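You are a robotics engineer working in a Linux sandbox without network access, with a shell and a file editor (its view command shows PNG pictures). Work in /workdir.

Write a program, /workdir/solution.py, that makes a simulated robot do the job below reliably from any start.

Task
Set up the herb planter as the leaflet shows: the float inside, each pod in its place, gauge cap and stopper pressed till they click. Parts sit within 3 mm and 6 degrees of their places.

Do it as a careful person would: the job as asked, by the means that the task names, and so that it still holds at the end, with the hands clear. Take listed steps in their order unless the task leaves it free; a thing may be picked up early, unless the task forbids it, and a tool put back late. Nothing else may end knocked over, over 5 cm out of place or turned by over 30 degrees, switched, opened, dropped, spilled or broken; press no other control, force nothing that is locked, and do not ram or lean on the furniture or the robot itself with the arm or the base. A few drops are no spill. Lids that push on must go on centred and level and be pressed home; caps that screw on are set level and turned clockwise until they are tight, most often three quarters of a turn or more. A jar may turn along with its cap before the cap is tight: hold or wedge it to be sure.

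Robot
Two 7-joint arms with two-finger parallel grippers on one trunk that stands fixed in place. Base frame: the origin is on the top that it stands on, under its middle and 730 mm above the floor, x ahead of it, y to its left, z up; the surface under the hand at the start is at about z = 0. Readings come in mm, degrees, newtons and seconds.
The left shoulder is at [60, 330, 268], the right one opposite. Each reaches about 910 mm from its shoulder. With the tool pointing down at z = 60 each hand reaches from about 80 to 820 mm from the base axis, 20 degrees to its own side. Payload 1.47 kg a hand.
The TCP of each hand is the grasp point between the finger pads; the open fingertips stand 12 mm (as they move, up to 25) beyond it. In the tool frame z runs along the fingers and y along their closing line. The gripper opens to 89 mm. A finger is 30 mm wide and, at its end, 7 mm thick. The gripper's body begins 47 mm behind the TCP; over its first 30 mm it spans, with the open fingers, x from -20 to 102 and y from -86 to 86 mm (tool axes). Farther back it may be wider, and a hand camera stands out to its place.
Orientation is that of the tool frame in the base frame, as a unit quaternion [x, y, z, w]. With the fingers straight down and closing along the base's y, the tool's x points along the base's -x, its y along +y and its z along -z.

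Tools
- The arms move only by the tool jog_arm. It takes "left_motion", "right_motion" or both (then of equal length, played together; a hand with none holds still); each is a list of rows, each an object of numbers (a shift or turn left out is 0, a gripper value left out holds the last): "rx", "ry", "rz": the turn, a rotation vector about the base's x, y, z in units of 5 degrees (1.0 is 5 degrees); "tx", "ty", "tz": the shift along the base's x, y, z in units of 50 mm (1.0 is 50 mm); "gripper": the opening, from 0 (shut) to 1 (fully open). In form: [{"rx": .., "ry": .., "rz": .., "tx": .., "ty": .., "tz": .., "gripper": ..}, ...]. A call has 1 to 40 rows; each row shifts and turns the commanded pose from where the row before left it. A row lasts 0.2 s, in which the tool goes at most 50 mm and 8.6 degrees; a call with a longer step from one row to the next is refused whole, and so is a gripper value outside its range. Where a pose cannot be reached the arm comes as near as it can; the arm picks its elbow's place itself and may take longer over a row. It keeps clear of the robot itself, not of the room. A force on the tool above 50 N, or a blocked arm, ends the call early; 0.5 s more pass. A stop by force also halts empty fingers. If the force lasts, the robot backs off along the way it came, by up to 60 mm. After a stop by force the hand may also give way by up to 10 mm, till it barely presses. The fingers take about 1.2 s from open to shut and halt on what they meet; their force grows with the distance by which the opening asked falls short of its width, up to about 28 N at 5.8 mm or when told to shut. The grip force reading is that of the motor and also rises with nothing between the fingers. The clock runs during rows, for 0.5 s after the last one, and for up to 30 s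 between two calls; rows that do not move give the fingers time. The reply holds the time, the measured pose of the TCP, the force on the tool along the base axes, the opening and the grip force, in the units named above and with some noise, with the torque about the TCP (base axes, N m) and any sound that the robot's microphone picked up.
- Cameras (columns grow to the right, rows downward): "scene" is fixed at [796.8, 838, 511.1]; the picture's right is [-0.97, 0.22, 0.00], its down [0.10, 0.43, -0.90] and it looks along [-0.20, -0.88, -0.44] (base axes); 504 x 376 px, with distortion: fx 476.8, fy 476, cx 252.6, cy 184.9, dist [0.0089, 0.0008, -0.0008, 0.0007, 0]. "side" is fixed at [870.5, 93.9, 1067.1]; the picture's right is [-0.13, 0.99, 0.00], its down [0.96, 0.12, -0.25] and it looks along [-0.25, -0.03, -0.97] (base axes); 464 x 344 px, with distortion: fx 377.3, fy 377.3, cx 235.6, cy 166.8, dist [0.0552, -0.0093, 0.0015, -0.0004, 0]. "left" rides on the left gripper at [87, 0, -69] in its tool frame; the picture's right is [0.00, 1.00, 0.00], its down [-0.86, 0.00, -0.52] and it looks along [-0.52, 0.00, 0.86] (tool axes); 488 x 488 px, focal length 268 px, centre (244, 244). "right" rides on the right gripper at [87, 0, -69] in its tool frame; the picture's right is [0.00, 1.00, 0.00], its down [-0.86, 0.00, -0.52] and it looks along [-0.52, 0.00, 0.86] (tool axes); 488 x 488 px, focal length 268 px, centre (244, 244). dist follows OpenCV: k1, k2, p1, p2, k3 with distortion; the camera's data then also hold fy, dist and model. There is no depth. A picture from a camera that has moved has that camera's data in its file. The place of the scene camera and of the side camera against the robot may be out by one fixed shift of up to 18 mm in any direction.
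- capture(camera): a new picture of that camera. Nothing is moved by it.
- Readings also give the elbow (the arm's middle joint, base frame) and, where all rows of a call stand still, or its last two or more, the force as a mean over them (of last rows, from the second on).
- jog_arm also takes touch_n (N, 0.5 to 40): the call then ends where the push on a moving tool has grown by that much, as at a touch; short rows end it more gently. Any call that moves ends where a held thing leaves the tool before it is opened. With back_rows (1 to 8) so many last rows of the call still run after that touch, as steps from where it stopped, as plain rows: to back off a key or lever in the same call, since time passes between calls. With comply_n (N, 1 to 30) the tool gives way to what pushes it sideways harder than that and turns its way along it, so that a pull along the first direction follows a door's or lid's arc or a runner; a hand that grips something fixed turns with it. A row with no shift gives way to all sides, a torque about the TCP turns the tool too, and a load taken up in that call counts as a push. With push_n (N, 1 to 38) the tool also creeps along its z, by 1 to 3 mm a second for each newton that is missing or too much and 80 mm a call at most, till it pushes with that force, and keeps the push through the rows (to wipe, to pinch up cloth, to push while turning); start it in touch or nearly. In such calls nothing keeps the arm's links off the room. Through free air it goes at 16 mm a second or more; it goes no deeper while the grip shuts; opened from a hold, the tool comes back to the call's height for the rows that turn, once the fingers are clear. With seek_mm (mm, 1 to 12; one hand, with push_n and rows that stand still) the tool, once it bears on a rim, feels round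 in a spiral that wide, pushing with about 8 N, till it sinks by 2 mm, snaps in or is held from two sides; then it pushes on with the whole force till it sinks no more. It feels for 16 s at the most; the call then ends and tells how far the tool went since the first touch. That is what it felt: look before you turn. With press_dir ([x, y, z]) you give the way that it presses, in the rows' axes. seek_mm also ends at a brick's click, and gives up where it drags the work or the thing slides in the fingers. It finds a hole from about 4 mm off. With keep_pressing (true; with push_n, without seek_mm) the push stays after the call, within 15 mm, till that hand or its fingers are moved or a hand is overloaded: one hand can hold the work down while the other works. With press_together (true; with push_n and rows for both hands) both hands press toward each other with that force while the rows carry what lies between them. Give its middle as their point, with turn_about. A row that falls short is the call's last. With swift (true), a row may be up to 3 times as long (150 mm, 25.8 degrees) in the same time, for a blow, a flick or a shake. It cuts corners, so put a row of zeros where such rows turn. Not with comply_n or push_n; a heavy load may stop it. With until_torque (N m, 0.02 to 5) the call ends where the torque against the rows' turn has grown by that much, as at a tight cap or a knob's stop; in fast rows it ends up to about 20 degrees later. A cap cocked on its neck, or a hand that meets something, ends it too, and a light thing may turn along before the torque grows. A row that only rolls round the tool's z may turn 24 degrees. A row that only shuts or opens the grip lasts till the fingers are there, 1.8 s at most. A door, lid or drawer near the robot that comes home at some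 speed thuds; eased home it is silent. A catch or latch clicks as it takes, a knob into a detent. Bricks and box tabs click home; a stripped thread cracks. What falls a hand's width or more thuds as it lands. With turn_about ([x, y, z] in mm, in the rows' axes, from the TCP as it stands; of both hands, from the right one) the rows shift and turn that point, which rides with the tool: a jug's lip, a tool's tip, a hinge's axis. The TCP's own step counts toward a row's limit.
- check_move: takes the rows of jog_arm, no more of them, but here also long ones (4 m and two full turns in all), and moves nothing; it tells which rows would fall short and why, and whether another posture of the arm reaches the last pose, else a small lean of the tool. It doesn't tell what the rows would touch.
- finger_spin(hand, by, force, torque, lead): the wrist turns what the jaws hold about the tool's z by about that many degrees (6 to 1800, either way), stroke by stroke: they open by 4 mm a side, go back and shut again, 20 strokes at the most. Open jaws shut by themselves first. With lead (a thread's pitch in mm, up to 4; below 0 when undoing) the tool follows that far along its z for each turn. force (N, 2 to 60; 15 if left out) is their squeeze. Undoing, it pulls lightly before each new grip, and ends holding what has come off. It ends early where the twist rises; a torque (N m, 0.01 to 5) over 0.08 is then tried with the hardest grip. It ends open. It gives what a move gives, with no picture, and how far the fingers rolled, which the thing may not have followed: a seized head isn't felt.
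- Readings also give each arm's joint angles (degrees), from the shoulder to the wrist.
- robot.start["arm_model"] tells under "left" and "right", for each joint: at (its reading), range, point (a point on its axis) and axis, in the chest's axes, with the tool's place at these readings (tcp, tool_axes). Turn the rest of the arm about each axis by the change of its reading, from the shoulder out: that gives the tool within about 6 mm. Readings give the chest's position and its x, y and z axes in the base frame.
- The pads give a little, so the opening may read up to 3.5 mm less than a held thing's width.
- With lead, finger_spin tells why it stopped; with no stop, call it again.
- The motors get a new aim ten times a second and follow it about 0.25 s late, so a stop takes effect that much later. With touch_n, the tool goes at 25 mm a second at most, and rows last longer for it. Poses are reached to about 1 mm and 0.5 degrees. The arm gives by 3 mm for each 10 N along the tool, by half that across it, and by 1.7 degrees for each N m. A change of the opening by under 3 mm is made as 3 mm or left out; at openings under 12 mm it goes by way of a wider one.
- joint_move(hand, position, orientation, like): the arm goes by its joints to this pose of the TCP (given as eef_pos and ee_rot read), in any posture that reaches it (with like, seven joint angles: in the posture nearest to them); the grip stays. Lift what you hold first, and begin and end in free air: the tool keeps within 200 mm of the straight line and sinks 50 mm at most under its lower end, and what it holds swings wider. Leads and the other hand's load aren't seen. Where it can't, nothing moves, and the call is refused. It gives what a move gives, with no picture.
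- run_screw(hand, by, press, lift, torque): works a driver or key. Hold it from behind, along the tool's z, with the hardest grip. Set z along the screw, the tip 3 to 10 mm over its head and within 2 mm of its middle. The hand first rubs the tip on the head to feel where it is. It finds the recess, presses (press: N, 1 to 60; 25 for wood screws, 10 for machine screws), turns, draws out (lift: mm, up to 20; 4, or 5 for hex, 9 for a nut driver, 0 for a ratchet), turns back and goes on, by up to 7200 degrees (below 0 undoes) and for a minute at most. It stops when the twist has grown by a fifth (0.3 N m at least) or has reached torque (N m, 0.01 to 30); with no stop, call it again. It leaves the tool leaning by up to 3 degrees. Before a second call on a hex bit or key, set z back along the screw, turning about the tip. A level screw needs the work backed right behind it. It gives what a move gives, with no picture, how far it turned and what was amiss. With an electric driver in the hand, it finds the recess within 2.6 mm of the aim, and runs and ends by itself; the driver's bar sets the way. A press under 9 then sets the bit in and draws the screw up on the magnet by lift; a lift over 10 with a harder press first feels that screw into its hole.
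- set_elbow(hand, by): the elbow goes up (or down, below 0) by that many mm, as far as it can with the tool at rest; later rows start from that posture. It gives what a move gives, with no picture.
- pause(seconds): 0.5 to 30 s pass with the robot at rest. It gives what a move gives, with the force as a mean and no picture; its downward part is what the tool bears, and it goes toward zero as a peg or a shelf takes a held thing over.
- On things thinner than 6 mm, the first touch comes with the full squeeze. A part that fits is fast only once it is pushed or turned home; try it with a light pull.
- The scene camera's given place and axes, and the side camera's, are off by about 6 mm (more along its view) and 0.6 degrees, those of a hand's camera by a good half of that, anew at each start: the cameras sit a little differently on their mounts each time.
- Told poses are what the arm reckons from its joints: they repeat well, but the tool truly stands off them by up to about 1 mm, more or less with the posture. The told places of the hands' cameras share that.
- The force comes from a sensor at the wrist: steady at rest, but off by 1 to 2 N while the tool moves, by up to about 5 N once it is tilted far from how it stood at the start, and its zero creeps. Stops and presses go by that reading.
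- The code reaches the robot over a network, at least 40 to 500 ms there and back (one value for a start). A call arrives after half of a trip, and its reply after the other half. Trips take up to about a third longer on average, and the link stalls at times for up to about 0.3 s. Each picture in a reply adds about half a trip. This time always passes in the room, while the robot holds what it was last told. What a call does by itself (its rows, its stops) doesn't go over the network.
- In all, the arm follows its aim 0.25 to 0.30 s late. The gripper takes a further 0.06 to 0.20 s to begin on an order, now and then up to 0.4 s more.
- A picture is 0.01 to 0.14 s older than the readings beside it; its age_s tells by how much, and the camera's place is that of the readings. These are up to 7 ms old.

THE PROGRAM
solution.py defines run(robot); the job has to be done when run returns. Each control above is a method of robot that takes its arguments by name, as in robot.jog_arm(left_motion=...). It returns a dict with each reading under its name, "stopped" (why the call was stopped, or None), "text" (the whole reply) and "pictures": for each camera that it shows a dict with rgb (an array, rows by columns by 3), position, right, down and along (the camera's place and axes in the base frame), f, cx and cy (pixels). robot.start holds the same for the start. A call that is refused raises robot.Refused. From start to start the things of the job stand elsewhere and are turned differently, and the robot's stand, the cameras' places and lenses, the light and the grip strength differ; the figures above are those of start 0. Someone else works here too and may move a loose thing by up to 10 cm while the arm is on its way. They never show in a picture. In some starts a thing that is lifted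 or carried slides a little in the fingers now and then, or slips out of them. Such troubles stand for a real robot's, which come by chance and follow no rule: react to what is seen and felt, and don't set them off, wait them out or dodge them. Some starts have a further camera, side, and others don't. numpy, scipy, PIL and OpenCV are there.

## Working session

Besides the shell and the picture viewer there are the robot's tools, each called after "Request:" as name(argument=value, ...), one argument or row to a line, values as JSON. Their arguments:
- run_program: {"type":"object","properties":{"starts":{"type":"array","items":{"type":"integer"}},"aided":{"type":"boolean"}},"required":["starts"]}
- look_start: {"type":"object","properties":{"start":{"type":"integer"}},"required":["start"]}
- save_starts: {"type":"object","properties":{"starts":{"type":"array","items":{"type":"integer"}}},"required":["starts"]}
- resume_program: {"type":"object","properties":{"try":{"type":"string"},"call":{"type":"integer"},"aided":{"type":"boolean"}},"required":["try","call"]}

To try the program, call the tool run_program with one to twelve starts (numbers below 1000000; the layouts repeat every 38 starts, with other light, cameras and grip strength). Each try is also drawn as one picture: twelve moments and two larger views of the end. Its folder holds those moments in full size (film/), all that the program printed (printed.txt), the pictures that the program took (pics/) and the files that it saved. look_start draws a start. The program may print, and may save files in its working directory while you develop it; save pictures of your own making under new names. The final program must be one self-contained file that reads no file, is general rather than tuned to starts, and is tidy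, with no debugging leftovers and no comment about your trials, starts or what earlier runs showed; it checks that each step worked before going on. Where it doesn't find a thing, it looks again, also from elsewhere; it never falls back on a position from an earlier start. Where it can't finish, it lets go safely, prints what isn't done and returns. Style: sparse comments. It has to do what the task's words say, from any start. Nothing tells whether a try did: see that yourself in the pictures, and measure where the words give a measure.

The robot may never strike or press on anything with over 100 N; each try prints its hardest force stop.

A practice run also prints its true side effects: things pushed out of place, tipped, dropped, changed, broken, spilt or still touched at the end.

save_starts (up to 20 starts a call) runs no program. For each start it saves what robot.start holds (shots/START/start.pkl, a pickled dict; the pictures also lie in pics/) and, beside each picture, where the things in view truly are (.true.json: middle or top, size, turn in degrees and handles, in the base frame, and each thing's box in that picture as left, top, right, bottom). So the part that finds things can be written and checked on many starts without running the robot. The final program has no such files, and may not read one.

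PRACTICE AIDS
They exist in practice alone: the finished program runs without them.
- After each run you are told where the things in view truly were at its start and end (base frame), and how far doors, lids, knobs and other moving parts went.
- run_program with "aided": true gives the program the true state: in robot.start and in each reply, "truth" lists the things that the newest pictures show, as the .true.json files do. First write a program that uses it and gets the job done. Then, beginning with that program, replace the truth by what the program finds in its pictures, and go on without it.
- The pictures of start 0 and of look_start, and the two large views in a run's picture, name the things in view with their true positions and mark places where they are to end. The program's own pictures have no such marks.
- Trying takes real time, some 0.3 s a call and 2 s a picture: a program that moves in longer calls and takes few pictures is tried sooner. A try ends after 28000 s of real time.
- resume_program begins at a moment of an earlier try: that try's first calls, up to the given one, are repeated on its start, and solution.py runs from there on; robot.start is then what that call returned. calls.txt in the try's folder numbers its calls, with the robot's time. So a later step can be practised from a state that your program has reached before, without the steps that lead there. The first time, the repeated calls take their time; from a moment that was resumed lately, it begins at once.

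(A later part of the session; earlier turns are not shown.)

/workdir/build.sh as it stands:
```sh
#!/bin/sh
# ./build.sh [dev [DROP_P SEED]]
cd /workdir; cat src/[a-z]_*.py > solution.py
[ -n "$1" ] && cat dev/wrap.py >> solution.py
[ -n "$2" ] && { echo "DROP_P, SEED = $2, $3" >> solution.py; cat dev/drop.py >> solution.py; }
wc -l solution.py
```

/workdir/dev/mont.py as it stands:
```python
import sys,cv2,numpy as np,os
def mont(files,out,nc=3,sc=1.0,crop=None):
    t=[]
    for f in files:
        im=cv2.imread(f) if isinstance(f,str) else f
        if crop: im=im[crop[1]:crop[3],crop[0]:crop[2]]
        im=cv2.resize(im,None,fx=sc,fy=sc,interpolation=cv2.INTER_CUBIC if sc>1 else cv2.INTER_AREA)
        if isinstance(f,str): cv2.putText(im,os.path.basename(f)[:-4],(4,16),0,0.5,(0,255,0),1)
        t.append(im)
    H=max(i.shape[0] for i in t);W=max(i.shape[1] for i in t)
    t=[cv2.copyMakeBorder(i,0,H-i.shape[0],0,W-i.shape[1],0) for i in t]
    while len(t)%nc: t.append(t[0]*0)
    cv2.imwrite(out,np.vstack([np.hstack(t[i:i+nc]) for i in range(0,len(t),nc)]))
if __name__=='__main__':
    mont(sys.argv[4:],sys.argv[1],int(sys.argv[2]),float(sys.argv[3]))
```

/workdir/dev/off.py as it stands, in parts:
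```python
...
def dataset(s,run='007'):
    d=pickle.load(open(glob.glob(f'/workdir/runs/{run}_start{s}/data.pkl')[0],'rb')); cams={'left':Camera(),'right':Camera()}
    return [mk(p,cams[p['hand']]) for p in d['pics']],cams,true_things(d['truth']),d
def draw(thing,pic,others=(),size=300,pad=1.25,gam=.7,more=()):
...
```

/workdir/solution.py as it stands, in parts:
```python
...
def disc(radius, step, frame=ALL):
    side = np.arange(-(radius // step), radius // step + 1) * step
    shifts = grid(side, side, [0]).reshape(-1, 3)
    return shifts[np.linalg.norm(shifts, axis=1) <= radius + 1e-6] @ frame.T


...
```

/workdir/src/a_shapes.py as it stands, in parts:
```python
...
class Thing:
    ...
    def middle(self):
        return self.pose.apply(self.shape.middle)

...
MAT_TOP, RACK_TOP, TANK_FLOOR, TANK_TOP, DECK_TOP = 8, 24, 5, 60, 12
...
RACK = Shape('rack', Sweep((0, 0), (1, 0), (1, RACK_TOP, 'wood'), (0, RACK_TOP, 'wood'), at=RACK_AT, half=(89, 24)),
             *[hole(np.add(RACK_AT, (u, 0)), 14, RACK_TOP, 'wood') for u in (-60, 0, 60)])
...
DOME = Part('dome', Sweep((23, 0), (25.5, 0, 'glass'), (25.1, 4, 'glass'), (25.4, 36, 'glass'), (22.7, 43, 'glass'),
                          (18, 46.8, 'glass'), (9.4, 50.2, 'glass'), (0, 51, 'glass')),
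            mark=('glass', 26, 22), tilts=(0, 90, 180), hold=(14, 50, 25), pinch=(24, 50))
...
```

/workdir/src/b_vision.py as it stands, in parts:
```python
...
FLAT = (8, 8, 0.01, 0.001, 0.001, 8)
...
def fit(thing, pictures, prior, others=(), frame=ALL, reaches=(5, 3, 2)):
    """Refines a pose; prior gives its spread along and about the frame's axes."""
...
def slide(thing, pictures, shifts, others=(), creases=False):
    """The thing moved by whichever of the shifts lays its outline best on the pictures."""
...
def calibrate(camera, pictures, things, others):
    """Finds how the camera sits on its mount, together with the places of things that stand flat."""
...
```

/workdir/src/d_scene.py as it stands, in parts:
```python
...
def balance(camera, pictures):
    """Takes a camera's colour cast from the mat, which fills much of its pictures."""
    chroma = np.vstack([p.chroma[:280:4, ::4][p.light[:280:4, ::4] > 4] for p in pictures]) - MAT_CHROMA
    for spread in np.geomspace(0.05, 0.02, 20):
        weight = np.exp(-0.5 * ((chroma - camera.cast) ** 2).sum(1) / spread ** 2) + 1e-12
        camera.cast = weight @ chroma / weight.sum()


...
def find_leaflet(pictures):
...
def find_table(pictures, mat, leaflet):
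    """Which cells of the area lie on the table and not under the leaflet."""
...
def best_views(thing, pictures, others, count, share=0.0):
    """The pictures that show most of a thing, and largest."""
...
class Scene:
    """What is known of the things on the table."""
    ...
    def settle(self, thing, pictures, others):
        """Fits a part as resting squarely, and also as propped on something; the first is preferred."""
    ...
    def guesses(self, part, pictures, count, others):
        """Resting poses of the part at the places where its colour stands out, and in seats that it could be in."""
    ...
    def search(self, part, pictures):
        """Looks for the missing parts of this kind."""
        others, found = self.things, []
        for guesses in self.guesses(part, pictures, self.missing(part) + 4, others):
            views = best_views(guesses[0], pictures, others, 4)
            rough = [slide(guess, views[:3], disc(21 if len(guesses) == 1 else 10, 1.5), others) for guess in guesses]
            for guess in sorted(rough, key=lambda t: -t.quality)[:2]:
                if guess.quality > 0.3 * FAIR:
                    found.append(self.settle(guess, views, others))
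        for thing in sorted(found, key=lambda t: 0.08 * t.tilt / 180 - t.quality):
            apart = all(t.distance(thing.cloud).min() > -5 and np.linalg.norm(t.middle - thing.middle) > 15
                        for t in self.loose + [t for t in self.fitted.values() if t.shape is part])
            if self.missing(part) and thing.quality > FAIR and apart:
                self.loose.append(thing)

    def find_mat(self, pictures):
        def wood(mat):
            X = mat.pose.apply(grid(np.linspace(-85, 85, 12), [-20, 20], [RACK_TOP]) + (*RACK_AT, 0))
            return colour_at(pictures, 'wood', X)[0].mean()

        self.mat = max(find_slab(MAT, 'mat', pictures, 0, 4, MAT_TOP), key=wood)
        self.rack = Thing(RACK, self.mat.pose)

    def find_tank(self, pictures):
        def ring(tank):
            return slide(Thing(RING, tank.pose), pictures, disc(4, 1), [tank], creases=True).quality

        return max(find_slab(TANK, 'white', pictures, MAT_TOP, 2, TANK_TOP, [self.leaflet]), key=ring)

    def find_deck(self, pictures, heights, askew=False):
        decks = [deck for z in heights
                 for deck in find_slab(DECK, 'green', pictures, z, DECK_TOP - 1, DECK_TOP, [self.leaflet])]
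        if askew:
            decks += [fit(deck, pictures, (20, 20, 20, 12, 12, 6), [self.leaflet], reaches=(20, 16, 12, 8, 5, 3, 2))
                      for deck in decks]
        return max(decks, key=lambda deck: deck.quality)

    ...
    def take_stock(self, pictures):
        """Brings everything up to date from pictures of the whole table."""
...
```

```bash
cd /workdir && cat src/f_job.py; cat tmp/q3.py; cat tmp/d1.py
```

```text
# ---------------------------------------------------------------- the job

PATIENCE = 20
CLOSE_VIEWS = ((-70, -10, 170), (70, -10, 170))
CALIBRATION_VIEWS = ((0, (-80, 10, 300)), (-110, (-40, 10, 150)), (0, (20, 10, 290)), (110, (70, 10, 150)),
                     (0, (140, 10, 250)))
SEARCH = [(0, 0)] + [(reach, bearing) for reach in (1.2, 2.4) for bearing in (0, 180, 60, 240, 120, 300)]


class Job:
    def __init__(self, robot):
        readings = dict(robot.start)
        self.arms = [Arm(robot, readings, side) for side in ('left', 'right')]
        self.scene, self.whim, self.surveys = Scene(), 0.0, 0
        self.holding, self.sketch, self.clicked, self.presses = None, None, set(), Counter()
        self.oriented = self.upset = self.finished = False

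    @property
    def undone(self):
        return [k for k in range(len(self.scene.steps)) if k not in self.scene.fitted]

    def planner(self, handled=None):
        return Planner(self.scene, handled, self.whim)

    def travel(self, arm, pose, width=None):
        """Brings an empty hand to a pose from above, with the other arm out of the way."""
        for other in self.arms:
            if other is not arm and pose is not arm.rest and np.linalg.norm(other.pose.p - other.rest.p) > 20:
                self.travel(other, other.rest)
        planner = self.planner()
        self.rise(arm, planner)
        if width is not None:
            arm.grip(width)
        over = planner.above(pose, arm.width)
        for hop in planner.hops(arm, over) or [arm.rest, over]:
            arm.repose(hop)
        if over.p[2] > pose.p[2] + 1:
            arm.move(pose)

    def rise(self, arm, planner):
        over = planner.above(arm.pose, arm.width)
        if over.p[2] > arm.pose.p[2] + 3:
            arm.move(over, within=25)

    def view(self, arm, point, wishes):
        pictures = []
        for twist, lean, distance in wishes:
            twist += 60 * self.whim * np.random.uniform(-1, 1)
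            pose = self.planner().viewpoint(arm, point, twist, lean, distance)
            if pose:
                self.travel(arm, pose, OPEN)
                pictures.append(arm.look())
        return pictures

    def survey(self):
        """Pictures of the whole table, from other places each time."""
        dx, dy = 40 * np.sin(2.1 * self.surveys), 50 * np.sin(1.3 * self.surveys)
        self.surveys += 1
        pictures = []
        for arm in self.arms:
            for x, y in ((380, 440), (380, 260), (380, 80), (590, 80), (590, 260), (590, 440)):
                self.travel(arm, Pose((x + dx, (dy - y) * arm.mirror, 270), attitude(0, 15)), OPEN)
                pictures.append(arm.look())
        return pictures

    def get_bearings(self):
        """Finds the mat, leaflet, tank and deck, calibrates both cameras on them, and then finds the small parts."""
        scene = self.scene = Scene()
        for arm in self.arms:
            arm.camera = Camera()
            arm.move(Pose((*arm.pose.p[:2], 340), arm.pose.R), within=50)
            arm.repose(Pose((*arm.rest.p[:2], 340), arm.rest.R))
        pictures = self.survey()
        own = {arm: [p for p in pictures if p.camera is arm.camera] for arm in self.arms}
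        for arm in self.arms:
            balance(arm.camera, own[arm])
        scene.find_mat(pictures)
        scene.leaflet = find_leaflet(pictures)
        deck = scene.find_deck(pictures, [MAT_TOP])
        scene.tank, scene.loose = scene.find_tank(pictures), [deck]
        if min(thing.quality for thing in (scene.mat, scene.leaflet, scene.tank, deck)) < FAIR / 2:
            raise Setback('the mat, leaflet, tank and deck were not all found')
        for arm in self.arms[::-1]:
            for u, wish in CALIBRATION_VIEWS:
                own[arm] += self.view(arm, scene.tank.pose.apply((u, 0, 50)), [wish])
            if calibrate(arm.camera, own[arm], [scene.tank, deck], scene.things) < FIRM:
                raise Setback('the tank did not stay in its place')
        pictures = sum(own.values(), [])
        scene.mat, scene.leaflet = fit(scene.mat, pictures, FLAT), fit(scene.leaflet, pictures, FLAT)
        scene.rack, scene.table = Thing(RACK, scene.mat.pose), find_table(pictures, scene.mat, scene.leaflet)
        pods = read_leaflet(scene.leaflet, pictures)
        if not pods:
            raise Setback('the leaflet could not be read')
        scene.steps = assembly(pods)
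        scene.take_stock(pictures)
        self.oriented, self.upset = True, any(scene.missing(step.part) for step in scene.steps)

    def pick_out(self, part):
        """A loose part of this kind; one that has come to lie on the planter goes first."""
        found = [thing for thing in self.scene.loose if thing.shape is part]
        if not found:
            raise Setback(f'the {part.name} is not to be seen')
        return max(found, key=lambda t: 2 * self.scene.on_planter(t) + t.quality + self.whim * np.random.random())

    def take(self, thing, transfer, pictures):
        """Grips a thing as planned, after a last look, and lifts it clear."""
        arm, grip = transfer.arm, transfer.grip
        self.travel(arm, poised(grip), grip.opening)
        last, others = arm.look(), self.scene.around(thing)
        found = self.scene.settle(thing, [*pictures, last], others)
        if fit(found, [last], np.array(FLAT) / 20, others).quality < 0.5 * found.quality:
            raise Setback(f'the {thing.shape.name} has moved')
        change = found.pose @ thing.pose.inverse
        if thing.shape is not DECK:
            change = Pose().turned(swing(thing.pose.axis, found.pose.axis), thing.middle)
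            change = change.shifted(found.middle - thing.middle)
        pose = change @ grip.pose
        arm.move(change @ poised(grip), pace=0.3)
        if arm.feel(pose, 7, pace=0.1) and np.linalg.norm(arm.pose.p - pose.p) > 3:
            raise Setback(f'the fingers met something beside the {thing.shape.name}')
        load = arm.pose.inverse @ pose @ grip.load.pose
        load.p[1] = grip.load.pose.p[1]
        arm.grip(0)
        if not -4 < arm.width - grip.width < 4:
            arm.grip(grip.opening)
            raise Setback(f'the fingers missed the {thing.shape.name}')
        self.scene.loose.remove(thing)
        self.holding = arm, grip._replace(pose=arm.pose, load=thing.at(load), width=arm.width)
        self.sketch = Sketch(thing.at(arm.pose @ load), arm.look())
        arm.move(arm.pose.shifted(grip.way * 15), pace=0.15)

    def check_load(self):
        """Looks at how the load sits in the fingers, and returns the picture."""
        arm, grip = self.holding
        if arm.width < grip.width - 4:
            raise Setback(f'the {grip.load.shape.name} has slipped')
        picture = arm.look()
        found = follow(Thing(self.sketch, arm.pose @ grip.load.pose), picture)
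        load = arm.pose.inverse @ found.pose
        load.p[1] = grip.load.pose.p[1]
        self.holding = arm, grip._replace(load=Thing(grip.load.shape, load, found.quality))
        return picture

    def aim(self, goal, near):
        """The tool pose that puts the load on a goal; a round part's turn is taken from the pose near."""
        load = self.holding[1].load
        if load.shape is DECK:
            return goal.pose @ load.pose.inverse
        R = swing(near.R @ load.pose.axis, goal.pose.axis) @ near.R
        return Pose(goal.pose.p - R @ load.pose.p, R)

    def carry(self, transfer):
        arm, grip = self.holding
        arm.move(*self.planner().carry(arm, arm.joints, arm.pose, transfer.place, grip) or transfer.route, pace=0.7)

    def let_go(self):
        arm, grip = self.holding
        arm.grip(grip.width + (19 if grip.load.shape is DECK else 15))
        self.holding = None
        arm.move(arm.pose.shifted(EZ * 25), pace=0.2, within=25)

    def set_down(self, transfer):
        arm = transfer.arm
        self.carry(transfer)
        self.check_load()
        place = self.aim(transfer.goal, transfer.place)
        place = place.shifted(EZ * max(0, 1 - self.planner().headroom(place, arm.width)))
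        arm.move(place.shifted(EZ * 20), pace=0.6)
        arm.feel(place.shifted(-EZ * 5), 4, pace=0.04)
        self.let_go()
        self.scene.loose.append(transfer.goal)

    def line_up(self, k, place):
        """Brings the load to just over its seat, correcting by sight at two heights."""
        scene, step, arm = self.scene, self.scene.steps[k], self.holding[0]
        pictures, loads = [], []
        for height in (step.entry + 12, step.entry + 5):
            pictures.append(self.check_load())
            grip = self.holding[1]
            loads.append(grip.load.at(arm.pose @ grip.load.pose))
            if not scene.check_planter(pictures, *loads):
                raise Setback('the planter is not where it was')
            place = self.aim(scene.seat(k), place)
            if self.planner().gaps(place, grip.width, [t.cloud for t in scene.things]).min() < 1:
                raise Setback(f'the fingers have no room to set the {step.part.name} in')
            arm.move(Pose((*place.p[:2], arm.pose.p[2]), place.R), place.shifted(EZ * height), pace=0.4)
        return place

    def feel_in(self, step, place):
        """Lowers the load till it bears; while that is on a rim, it tries again a little to one side."""
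        arm = self.holding[0]
        for reach, bearing in SEARCH:
            goal = place.shifted(turn(EZ * (heading(place.R[:, 0]) + bearing)) @ EX * reach)
            if reach:
                arm.move(arm.pose.shifted(EZ * 2), Pose((*goal.p[:2], arm.pose.p[2] + 2), goal.R), pace=0.1)
            arm.feel(goal.shifted(-EZ * 6), 4, pace=0.04)
            if arm.pose.p[2] < place.p[2] + step.caught or arm.clicked:
                return True
        return False

    def set_in(self, k, transfer):
        step, arm, place = self.scene.steps[k], transfer.arm, transfer.place
        self.carry(transfer)
        arm.clicked = False
        for _ in range(2):
            place = self.line_up(k, place)
            if self.feel_in(step, place):
                self.clicked |= {k} if arm.clicked else set()
                return self.let_go()
            arm.move(place.shifted(EZ * (step.entry + 30)), pace=0.3)
        raise Setback(f'the {step.part.name} does not go in')

    def confirm(self, k):
        """Looks whether a part sits in its seat, and notes it as fitted or loose."""
        scene = self.scene
        arm = nearest(self.arms, scene.seat(k).middle)
        if k == DECK_STEP:
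            pictures = [p for u in (-70, 70) for p in self.view(arm, scene.seat(k).pose.apply((u, 0, 0)), CLOSE_VIEWS)]
        else:
            pictures = self.view(arm, scene.seat(k).middle, CLOSE_VIEWS)
            if not scene.check_planter(pictures, scene.seat(k)):
                raise Setback('the planter is not where it was')
        seat = scene.seat(k)
        square = fit(seat, pictures, FLAT, scene.things)
        found = max(square, fit(square, pictures, (3, 3, 3, 4, 4, 1), scene.things, reaches=(8, 6, 4, 2)),
                    key=lambda t: t.quality + 0.04 * (t is square))
        if found.quality < FAIR:
            raise Setback(f'the {seat.shape.name} is not in its seat')
        if not scene.sits(found, k):
            scene.loose.append(found)
            return False
        scene.fitted[k] = seat
        if k == DECK_STEP:
            scene.move_planter(square)
        return True

    def press(self, k):
        """Presses a part with the shut fingertips, ever harder, till it clicks."""
        thing = self.scene.fitted[k]
        top, planner = thing.pose.apply(EZ * thing.shape.high[2]), self.planner(thing)
        poses = [Pose(top + EZ * fingertip(0), attitude(yaw)) for yaw in range(0, 360, 15)]
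        costs = {arm: planner.rate(arm, poses, [(0, 0)] * len(poses)) for arm in self.arms}
        arm = min(costs, key=lambda arm: costs[arm].min())
        if costs[arm].min() == np.inf:
            raise Setback(f'the {thing.shape.name} can not be reached')
        pose = poses[costs[arm].argmin()]
        self.travel(arm, pose.shifted(EZ * 30), 0)
        if not self.scene.check_planter([arm.look()]):
            raise Setback('the planter is not where it was')
        pose = Pose(thing.pose.apply(EZ * (thing.shape.high[2] + fingertip(0))), pose.R)
        arm.move(pose.shifted(EZ * 10), pace=0.4)
        arm.clicked = False
        if not arm.feel(pose.shifted(-EZ * 4), 3, pace=0.04):
            raise Setback(f'the {thing.shape.name} was not felt')
        for force in (14, 22, 30, 38, 38):
            if not arm.clicked:
                arm.push(force)
        if not arm.clicked:
            arm.feel(arm.pose.shifted(-EZ * 6), 7, pace=0.01)
        self.clicked |= {k} if arm.clicked else set()
        arm.move(pose.shifted(EZ * 25), pace=0.3, within=25)

    def advance(self, k):
        """Makes one move toward getting a part into its seat."""
        scene, part = self.scene, self.scene.steps[k].part
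        thing = self.pick_out(part)
        pictures = self.view(nearest(self.arms, thing.middle), thing.middle, CLOSE_VIEWS)
        if scene.on_planter(thing):
            scene.check_planter(pictures)
        if not scene.refresh(pictures):
            raise Setback('a part has left its place')
        if thing not in scene.loose:
            return
        if scene.sits(thing, k):
            scene.loose.remove(thing)
        else:
            transfer = self.planner(thing).plan(self.arms, thing, scene.seat(k))
            if not transfer:
                thing, transfer = self.planner().clearing(self.arms, thing)
            if not transfer:
                raise Setback(f'there is no way to take the {part.name}')
            self.clicked.discard(k)
            self.take(thing, transfer, pictures)
            if not transfer.final:
                return self.set_down(transfer)
            self.set_in(k, transfer)
        self.confirm(k)

    def inspect(self):
        """Looks once more at the parts on top of the finished planter."""
        for k, step in enumerate(self.scene.steps):
            if step.part in (CAP, STOPPER, DOME):
                del self.scene.fitted[k]
                if not self.confirm(k):
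                    return
        self.finished = True

    def empty_hand(self):
        """Puts down whatever is held: on a free spot if there is a way, else where it is."""
        arm, grip = self.holding
        arm.call('pause', seconds=1.2)
        if arm.width > 3:
            planner = self.planner()
            goals = planner.spots(self.arms, grip.load.shape, rest_tilt(grip.load.at(grip.pose @ grip.load.pose)))
            for _, goal, place in planner.places(arm, grip, goals)[:6]:
                route = arm.width > grip.width - 4 and planner.carry(arm, arm.joints, arm.pose, place, grip)
                if route:
                    return self.set_down(Transfer(arm, grip, goal, place, route, False))
            arm.feel(arm.pose.shifted(-EZ * 170), 5, pace=0.1)
        self.let_go()

    def recover(self):
        if self.holding:
            self.empty_hand()
        self.scene.take_stock(self.survey())
        self.upset = False

    def unpressed(self):
        return [k for k in self.scene.fitted if self.scene.steps[k].part in (CAP, STOPPER) and k not in self.clicked]

    def act(self):
        """Does the next thing that is due."""
        due = [k for k in self.unpressed() if self.presses[k] < 3]
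        if not self.oriented:
            self.get_bearings()
        elif self.upset:
            self.recover()
        elif due:
            self.presses[due[0]] += 1
            self.press(due[0])
        elif self.undone:
            self.advance(self.undone[0])
        else:
            self.inspect()

    def work(self):
        """Goes on as long as parts keep getting fitted; after setbacks it varies its views and grips."""
        most, stalls = 0, 0
        while not self.finished and stalls < PATIENCE:
            stalls += 1
            try:
                self.act()
            except Setback as setback:
                print('Trying again:', setback)
                self.upset, self.whim = True, min(1.0, self.whim + 0.25)
            if len(self.scene.fitted) > most:
                most, stalls, self.whim = len(self.scene.fitted), 0, 0.0

    def withdraw(self):
        for _ in range(3):
            with contextlib.suppress(Setback):
                if self.holding:
                    self.empty_hand()
                for arm in sorted(self.arms, key=lambda arm: arm.pose.p[2]):
                    self.travel(arm, arm.rest, OPEN)
                return


def run(robot):
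    job = Job(robot)
    try:
        job.work()
    finally:
        job.withdraw()
    steps = job.scene.steps
    faults = [f'{steps[k].part.name} not in place' for k in job.undone]
    faults += [f'{steps[k].part.name} not heard to click' for k in job.unpressed()]
    print('Not done: ' + ', '.join(faults) if faults else 'The planter is set up.')
exec(open('dev/off.py').read())
I=[]
r=Run('022_start111'); ns=[n for n,m in r.M.items() if m['tag']=='survey' and 517<n<775]
for n in r.M:
    if 230<n<238 and r.M[n]['load']: I.append(cv2.resize(r.pic(n).rgb[200:440,124:364,::-1],(200,200)))
for j in (0,1,3,4):
    N=ns[12*j:12*j+12]; P=[r.pic(n) for n in N]; sc=r.scene(N[-1]); sc.table=find_table(P,sc.mat,sc.leaflet); sc.loose=[t for t in sc.loose if t.shape is not POT]
    c=np.array([x['centre'] for n in N for x in r.M[n]['truth'] if 'net pot' in x['name'] and x['tilt']>45][0]); O=sc.things; print(N[0],c)
    for G in sc.guesses(POT,P,sc.missing(POT)+4,O):
        if np.linalg.norm(G[0].middle-c)<60 and len(G)>1:
            V=best_views(G[0],P,O,4); R=sorted([slide(g,V[:3],disc(10,1.5),O) for g in G],key=lambda t:-t.quality)
            print('   mark',G[0].pose.apply(EZ*38).round(),[(round(heading(t.pose.axis)),round(t.quality,2),round(sc.settle(t,V,O).quality,2)) for t in R[:5]])
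            R=sorted([slide(g,V[:3],disc(21,1.5),O) for g in G],key=lambda t:-t.quality); f=sc.settle(R[0],V,O); print('      wide',round(heading(f.pose.axis)),round(R[0].quality,2),round(f.quality,2),f.pose.apply(EZ*38).round())
            if len(I)<7: I+=[draw(f,p,size=200,pad=2) for p in V[:3]]
mont(I,'tmp/a.png',7)
exec(open('dev/off.py').read())
def err(t,T):
    g=min([x for x in T if x.shape is t.shape],key=lambda x:np.linalg.norm(np.array(x.t['centre'])-t.middle))
    return g,t.middle-np.array(g.t['centre'])
I=[]
for s in map(int,sys.argv[1:]):
    if s<38: P,cams,T,d=dataset(s); truth=d['truth']
    else:
        run=os.path.basename(glob.glob(f'runs/01[23]_start{s}')[0]); P,cams=logset(run); truth=pickle.load(open(f'runs/{run}/truth.pkl','rb')); T=true_things(truth)
    S=[p for p in P if p.tag=='survey']; C=[p for p in P if p.tag in('survey','calib')]; t0=time.time()
    for h,c in cams.items(): balance(c,[p for p in S if p.hand==h])
    sc=Scene(); sc.find_mat(S); sc.leaflet=find_leaflet(S); sc.tank=sc.find_tank(S); deck=sc.find_deck(S,[MAT_TOP]); sc.loose=[deck]
    for h,c in cams.items(): calibrate(c,[p for p in C if p.hand==h],[sc.tank,deck],sc.things)
    sc.mat=fit(sc.mat,S,FLAT); sc.rack=Thing(RACK,sc.mat.pose); sc.table=find_table(S,sc.mat,sc.leaflet); t4=time.time()
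    I.append(cv2.cvtColor(sc.table.astype('u1')*200,cv2.COLOR_GRAY2BGR))
    sc.take_stock(C); out=[]
    for part in (DECK,STOPPER,*PODS,FLOAT,POT,CAP,DOME):
        got=[t for t in sc.loose if t.shape is part]
        out.append('%s[%s]'%(part.name[:4],' '.join('%.2f'%t.quality+('' if np.linalg.norm(err(t,T)[1][:2 if part is DECK else 3])<2.5 and abs(t.tilt-err(t,T)[0].t['tilt'])<4 else '!%s t%.0f/%.0f'%(err(t,T)[1].round(),t.tilt,err(t,T)[0].t['tilt'])) for t in got)+' MISSING'*(sc.missing(part))))
    print(s,'tank %.2f'%fit(sc.tank,C,FLAT,sc.around(sc.tank)).quality,*out,'%.0fs'%(time.time()-t4))
mont(I,'tmp/a%s.png'%sys.argv[1],5)
```

```bash
cd /workdir && python - <<'E'
import re
s=open('src/d_scene.py').read()
s=s.replace("disc(21 if len(guesses) == 1 else 10, 1.5)","disc(22, 1.5)")
open('src/d_scene.py','w').write(s)
E
./build.sh && (time python tmp/d1.py 5 8 11 16 121 > tmp/o1.txt 2>&1 &  python tmp/d1.py 136 145 150 165 178 > tmp/o2.txt 2>&1; wait); cat tmp/o1.txt tmp/o2.txt; awk 'length>120' src/*.py; python -m pyflakes solution.py 2>&1 | head
```

```text
1716 solution.py
5 tank 0.88 deck[0.92] stop[0.63] basi[0.57] mint[0.68] thym[0.60] floa[0.60] net [0.61 0.60 0.59] gaug[0.65] dome[0.74 0.64 0.62] 41s
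8 tank 0.91 deck[0.93] stop[0.69] basi[0.63] mint[0.52] thym[0.48] floa[0.69] net [0.67 0.65 0.63] gaug[0.50] dome[0.68 0.66 0.57] 43s
11 tank 0.91 deck[0.89] stop[0.68] basi[0.52] mint[0.57] thym[0.56] floa[0.63] net [0.70 0.60 0.58] gaug[0.56] dome[0.71 0.69 0.67] 45s
16 tank 0.89 deck[0.93] stop[0.56] basi[0.51] mint[0.37] thym[0.57] floa[0.62] net [0.54 0.50 0.48] gaug[0.43] dome[0.69 0.66 0.46![-338. -279.   -9.] t90/0] 49s
121 tank 0.85 deck[0.92] stop[0.62] basi[0.51] mint[0.48] thym[0.52] floa[0.63] net [0.60 0.55 0.44] gaug[0.58] dome[0.67 0.57 0.53] 51s
136 tank 0.87 deck[0.91] stop[0.63] basi[0.58] mint[0.71] thym[0.67] floa[0.65] net [0.67 0.53 0.52] gaug[0.63] dome[0.74 0.67 0.67] 47s
145 tank 0.85 deck[0.94] stop[0.62] basi[0.51] mint[0.39] thym[0.40] floa[0.66] net [0.64 0.61 0.57] gaug[0.46] dome[0.66 0.62 0.58] 44s
150 tank 0.84 deck[0.93] stop[0.67] basi[0.53] mint[0.37] thym[0.38] floa[0.66] net [0.58 0.58 0.41] gaug[0.53] dome[0.70 0.70 0.68] 48s
165 tank 0.88 deck[0.92] stop[0.58] basi[0.59] mint[0.49] thym[0.50] floa[0.67] net [0.69 0.65 0.57] gaug[0.52] dome[0.63 0.58 0.57] 52s
178 tank 0.79 deck[0.91] stop[0.54] basi[0.40] mint[0.43] thym[0.47] floa[0.65] net [0.58 0.49 0.48] gaug[0.36] dome[0.64 0.54 0.50] 49s
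python3.13: No module named pyflakes
real	4m36.494s
user	4m30.772s
sys	0m1.168s
```

```bash
cd /workdir && cat dev/off.py | head -80; cat > tmp/d2.py <<'E'
exec(open('dev/off.py').read())
I=[]
s=16
P,cams,T,d=dataset(s); truth=d['truth']
S=[p for p in P if p.tag=='survey']; C=[p for p in P if p.tag in('survey','calib')]; t0=time.time()
for h,c in cams.items(): balance(c,[p for p in S if p.hand==h])
sc=Scene(); sc.find_mat(S); sc.leaflet=find_leaflet(S); sc.tank=sc.find_tank(S); deck=sc.find_deck(S,[MAT_TOP]); sc.loose=[deck]
for h,c in cams.items(): calibrate(c,[p for p in C if p.hand==h],[sc.tank,deck],sc.things)
sc.mat=fit(sc.mat,S,FLAT); sc.rack=Thing(RACK,sc.mat.pose); sc.table=find_table(S,sc.mat,sc.leaflet); t4=time.time()
sc.take_stock(C)
print([ (t.middle.round(),round(t.tilt),round(t.quality,2)) for t in sc.loose if t.shape is DOME]); print([t.middle.round() for t in T if t.shape is DOME])
bad=[t for t in sc.loose if t.shape is DOME and t.tilt>30]
sc.loose=[t for t in sc.loose if t.shape is not DOME]; O=sc.things
for b in bad: I+=[draw(b,p,size=200,pad=2) for p in best_views(b,C,O,4)]
for G in sc.guesses(DOME,C,7,O):
    V=best_views(G[0],C,O,4)
    for rad in (10,22):
        R=sorted([slide(g,V[:3],disc(rad,1.5),O) for g in G],key=lambda t:-t.quality)
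        print(rad,G[0].middle.round(),round(G[0].tilt),[(round(t.quality,2),(f:=sc.settle(t,V,O)).middle.round(),round(f.tilt),round(f.quality,2)) for t in R[:1]])
for t in T:
    if t.shape is DOME:
        V=best_views(t,C,O,4); f=sc.settle(t,V,O); print('true',f.middle.round(),f.quality); I+=[draw(f,p,size=200,pad=2) for p in V]
mont(I,'tmp/a.png',4)
E
python tmp/d2.py
```

```text
import sys,pickle,json,glob,time,os
sys.path.insert(0,'/workdir/dev')
for f in sorted(glob.glob('/workdir/src/[a-z]_*.py')): exec(compile(open(f).read(),f,'exec'))
from mont import mont
np.set_printoptions(precision=2,suppress=True,linewidth=170)
NOM=Pose([87,0,-69],np.array([[0,1,0],[-.8557,0,-.5175],[-.5175,0,.8557]]).T)
def mk(d,cam,width=None):
    told=Pose(d['position'],Rotation.from_matrix(np.array([d['right'],d['down'],d['along']]).T).as_matrix())
    p=Picture(d,cam,d.get('tool') or told@NOM.inverse,d['width'] if width is None else width); p.rgb=d['rgb']; p.tag=d.get('tag'); p.hand=d.get('hand'); return p
def pngpic(f,cam,width=89):
    d=json.load(open(f[:-4]+'.json')); d['rgb']=cv2.imread(f)[...,::-1].copy(); return mk(d,cam,width)
SH={'float':FLOAT,'deck':DECK,'net pot':POT,'purple':PODS[0],'yellow':PODS[1],'orange':PODS[2],'dome':DOME,'gauge':CAP,'stopper':STOPPER,'tank':TANK,'mat':MAT}
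def true_things(truth):
    o=[]
    for t in truth:
        for k,s in SH.items():
            if k in t['name']:
                th=Thing(s,flat(*t['centre'][:2],t['foot_top_z'][0],t['yaw'])); th.t=t; o.append(th)
    return o
def dataset(s,run='007'):
    d=pickle.load(open(glob.glob(f'/workdir/runs/{run}_start{s}/data.pkl')[0],'rb')); cams={'left':Camera(),'right':Camera()}
    return [mk(p,cams[p['hand']]) for p in d['pics']],cams,true_things(d['truth']),d
def draw(thing,pic,others=(),size=300,pad=1.25,gam=.7,more=()):
    c=pic.project(thing.middle); r=thing.shape.size*pic.f/pic.pose.local(thing.middle)[2]*pad; k=size/2/r
    M=np.array([[k,0,size/2-k*c[0]],[0,k,size/2-k*c[1]]])
    im=cv2.warpAffine(pic.rgb[...,::-1],M,(size,size),flags=cv2.INTER_CUBIC); im=(255*(im/255)**gam).astype('u1')
    for th in (thing,*more):
        o=Outline(th,pic,others)
        for uv,cr in zip(o.uv,o.crease):
            q=(uv*k+M[:,2])*16; cv2.circle(im,(int(q[0]),int(q[1])),14,(255,255,0) if cr else (0,255,0),-1,cv2.LINE_AA,4)
    cv2.putText(im,'%s %.2f'%(thing.shape.name,thing.quality),(2,12),0,.45,(0,0,255),1)
    return im
def logset(run,cams=None):
    L=pickle.load(open(f'/workdir/runs/{run}/log.pkl','rb')); cams=cams or {'left':Camera(),'right':Camera()}; P=[]
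    for d in L:
        d=dict(d); d['tool']=Pose(*d['tool']); p=mk(d,cams[d['hand']]); p.truth=d.get('truth'); P.append(p)
    return P,cams
ALLSH={s.name:s for s in (MAT,RACK,LEAFLET,TANK,DECK,FLOAT,CAP,STOPPER,POT,DOME,*PODS)}
class Run:
    def __init__(s,run):
        s.dir=glob.glob(f'/workdir/runs/*{run}')[-1] if not os.path.isdir(f'/workdir/runs/{run}') else f'/workdir/runs/{run}'
        s.M={m['n']:m for m in pickle.load(open(s.dir+'/meta.pkl','rb'))}; s.cams={}
        F=sorted((f for f in glob.glob(s.dir+'/pics/*.png') if not os.path.basename(f).startswith('000')),key=lambda f:int(os.path.basename(f).split('_')[0])); s.F=dict(zip(s.M,F))
    def pic(s,n,cam=None):
        m=s.M[n]; f=s.F[n][:-4]; d=json.load(open(f+'.json')); d['rgb']=cv2.imread(f+'.png')[...,::-1].copy(); d.update(tool=Pose(*m['tool']),width=m['width'],tag=m['tag'],hand=m['hand'])
        if cam is None:
            l=[x for x in s.M.values() if x['hand']==m['hand']][-1]; cam=s.cams.get(m['hand'])
            if cam is None: cam=s.cams[m['hand']]=Camera(); cam.mount=Pose(*l['mount']); cam.cast=l['cast']
        p=mk(d,cam); p.n=n; p.truth=m['truth']; return p
    def scene(s,n):
        sc=Scene(); k=0
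        for name,p,R,q,kind in s.M[n]['scene']:
            t=Thing(ALLSH[name],Pose(p,R),q)
            if name in('mat','rack','leaflet','tank'): setattr(sc,name,t)
            elif kind=='loose': sc.loose.append(t)
            else: sc.fitted[k]=t; k+=1
        return sc
    def load(s,n):
        l=s.M[n]['load']; return l and Thing(ALLSH[l[0]],Pose(*s.M[n]['tool'])@Pose(l[1],l[2]))
[(array([600., 286.,  33.]), 0, np.float64(0.69)), (array([595.,  97.,  33.]), 0, np.float64(0.66)), (array([ 255., -182.,   25.]), 90, np.float64(0.46))]
[array([593.,  97.,  34.]), array([600., 286.,  34.]), array([760., 187.,  25.])]
10 [601.  96.  33.] 0 [(np.float64(0.6), array([595.,  97.,  33.]), 0, np.float64(0.66))]
22 [601.  96.  33.] 0 [(np.float64(0.6), array([595.,  97.,  33.]), 0, np.float64(0.66))]
10 [604. 288.  33.] 0 [(np.float64(0.61), array([600., 286.,  33.]), 0, np.float64(0.69))]
22 [604. 288.  33.] 0 [(np.float64(0.61), array([600., 286.,  33.]), 0, np.float64(0.69))]
10 [769. 189.  26.] 0 [(np.float64(0.24), array([760., 187.,  32.]), 17, np.float64(0.39))]
22 [769. 189.  26.] 0 [(np.float64(0.24), array([760., 187.,  32.]), 17, np.float64(0.39))]
10 [457. -57.  38.] 0 [(np.float64(0.07), array([470., -46.,  38.]), 0, np.float64(0.24))]
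22 [457. -57.  38.] 0 [(np.float64(0.33), array([470., -39.,  47.]), 3, np.float64(0.28))]
10 [535. -51.  38.] 0 [(np.float64(0.12), array([522., -37.,  41.]), 6, np.float64(0.2))]
22 [535. -51.  38.] 0 [(np.float64(0.25), array([522., -37.,  41.]), 6, np.float64(0.2))]
10 [ 283. -183.   26.] 0 [(np.float64(0.06), array([ 272., -187.,   26.]), 0, np.float64(0.09))]
22 [ 283. -183.   26.] 0 [(np.float64(0.15), array([ 246., -183.,   25.]), 0, np.float64(0.39))]
10 [541. 195.  38.] 0 [(np.float64(0.09), array([523., 194.,  39.]), 0, np.float64(0.14))]
22 [541. 195.  38.] 0 [(np.float64(0.18), array([522., 194.,  39.]), 0, np.float64(0.12))]
10 [600.  96.  33.] 90 [(np.float64(0.38), array([594.,  98.,  33.]), 90, np.float64(0.43))]
22 [600.  96.  33.] 90 [(np.float64(0.38), array([594.,  98.,  33.]), 90, np.float64(0.43))]
10 [604. 288.  33.] 90 [(np.float64(0.37), array([600., 285.,  33.]), 90, np.float64(0.37))]
22 [604. 288.  33.] 90 [(np.float64(0.37), array([600., 285.,  33.]), 90, np.float64(0.37))]
10 [768. 189.  25.] 90 [(np.float64(0.25), array([761., 186.,  33.]), 90, np.float64(0.23))]
22 [768. 189.  25.] 90 [(np.float64(0.29), array([752., 183.,  33.]), 90, np.float64(0.25))]
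10 [456. -57.  38.] 90 [(np.float64(0.16), array([469., -48.,  38.]), 90, np.float64(0.21))]
22 [456. -57.  38.] 90 [(np.float64(0.37), array([471., -37.,  38.]), 90, np.float64(0.39))]
10 [534. -51.  38.] 90 [(np.float64(0.21), array([524., -48.,  38.]), 90, np.float64(0.16))]
22 [534. -51.  38.] 90 [(np.float64(0.38), array([521., -34.,  38.]), 90, np.float64(0.23))]
10 [ 282. -183.   25.] 90 [(np.float64(0.09), array([ 273., -177.,   25.]), 90, np.float64(0.07))]
22 [ 282. -183.   25.] 90 [(np.float64(0.22), array([ 255., -182.,   25.]), 90, np.float64(0.46))]
10 [540. 195.  38.] 90 [(np.float64(0.14), array([522., 193.,  40.]), 105, np.float64(0.15))]
22 [540. 195.  38.] 90 [(np.float64(0.27), array([520., 197.,  38.]), 90, np.float64(0.24))]
10 [601.  96.  33.] 180 [(np.float64(0.36), array([598.,  97.,  34.]), 163, np.float64(0.48))]
22 [601.  96.  33.] 180 [(np.float64(0.44), array([597.,  96.,  33.]), 167, np.float64(0.52))]
10 [604. 288.  33.] 180 [(np.float64(0.38), array([602., 285.,  33.]), 180, np.float64(0.38))]
22 [604. 288.  33.] 180 [(np.float64(0.38), array([602., 285.,  33.]), 180, np.float64(0.38))]
10 [769. 189.  25.] 180 [(np.float64(0.19), array([753., 184.,  32.]), 165, np.float64(0.24))]
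22 [769. 189.  25.] 180 [(np.float64(0.28), array([752., 183.,  33.]), 180, np.float64(0.22))]
10 [457. -57.  38.] 180 [(np.float64(0.04), array([470., -49.,  38.]), 180, np.float64(0.18))]
22 [457. -57.  38.] 180 [(np.float64(0.34), array([469., -37.,  38.]), 180, np.float64(0.28))]
10 [535. -51.  38.] 180 [(np.float64(0.1), array([524., -36.,  39.]), 171, np.float64(0.2))]
22 [535. -51.  38.] 180 [(np.float64(0.24), array([524., -37.,  39.]), 173, np.float64(0.25))]
10 [ 283. -183.   25.] 180 [(np.float64(0.09), array([ 272., -187.,   25.]), 180, np.float64(0.09))]
22 [ 283. -183.   25.] 180 [(np.float64(0.15), array([ 252., -184.,   25.]), 180, np.float64(0.34))]
10 [457. 213.  33.] 180 [(np.float64(0.07), array([471., 207.,  38.]), 180, np.float64(0.11))]
22 [457. 213.  33.] 180 [(np.float64(0.23), array([470., 195.,  38.]), 180, np.float64(0.21))]
true [595.  97.  33.] 0.6584139676522542
true [600. 286.  33.] 0.6695550834160814
true [760. 187.  32.] 0.39519780051506553
```

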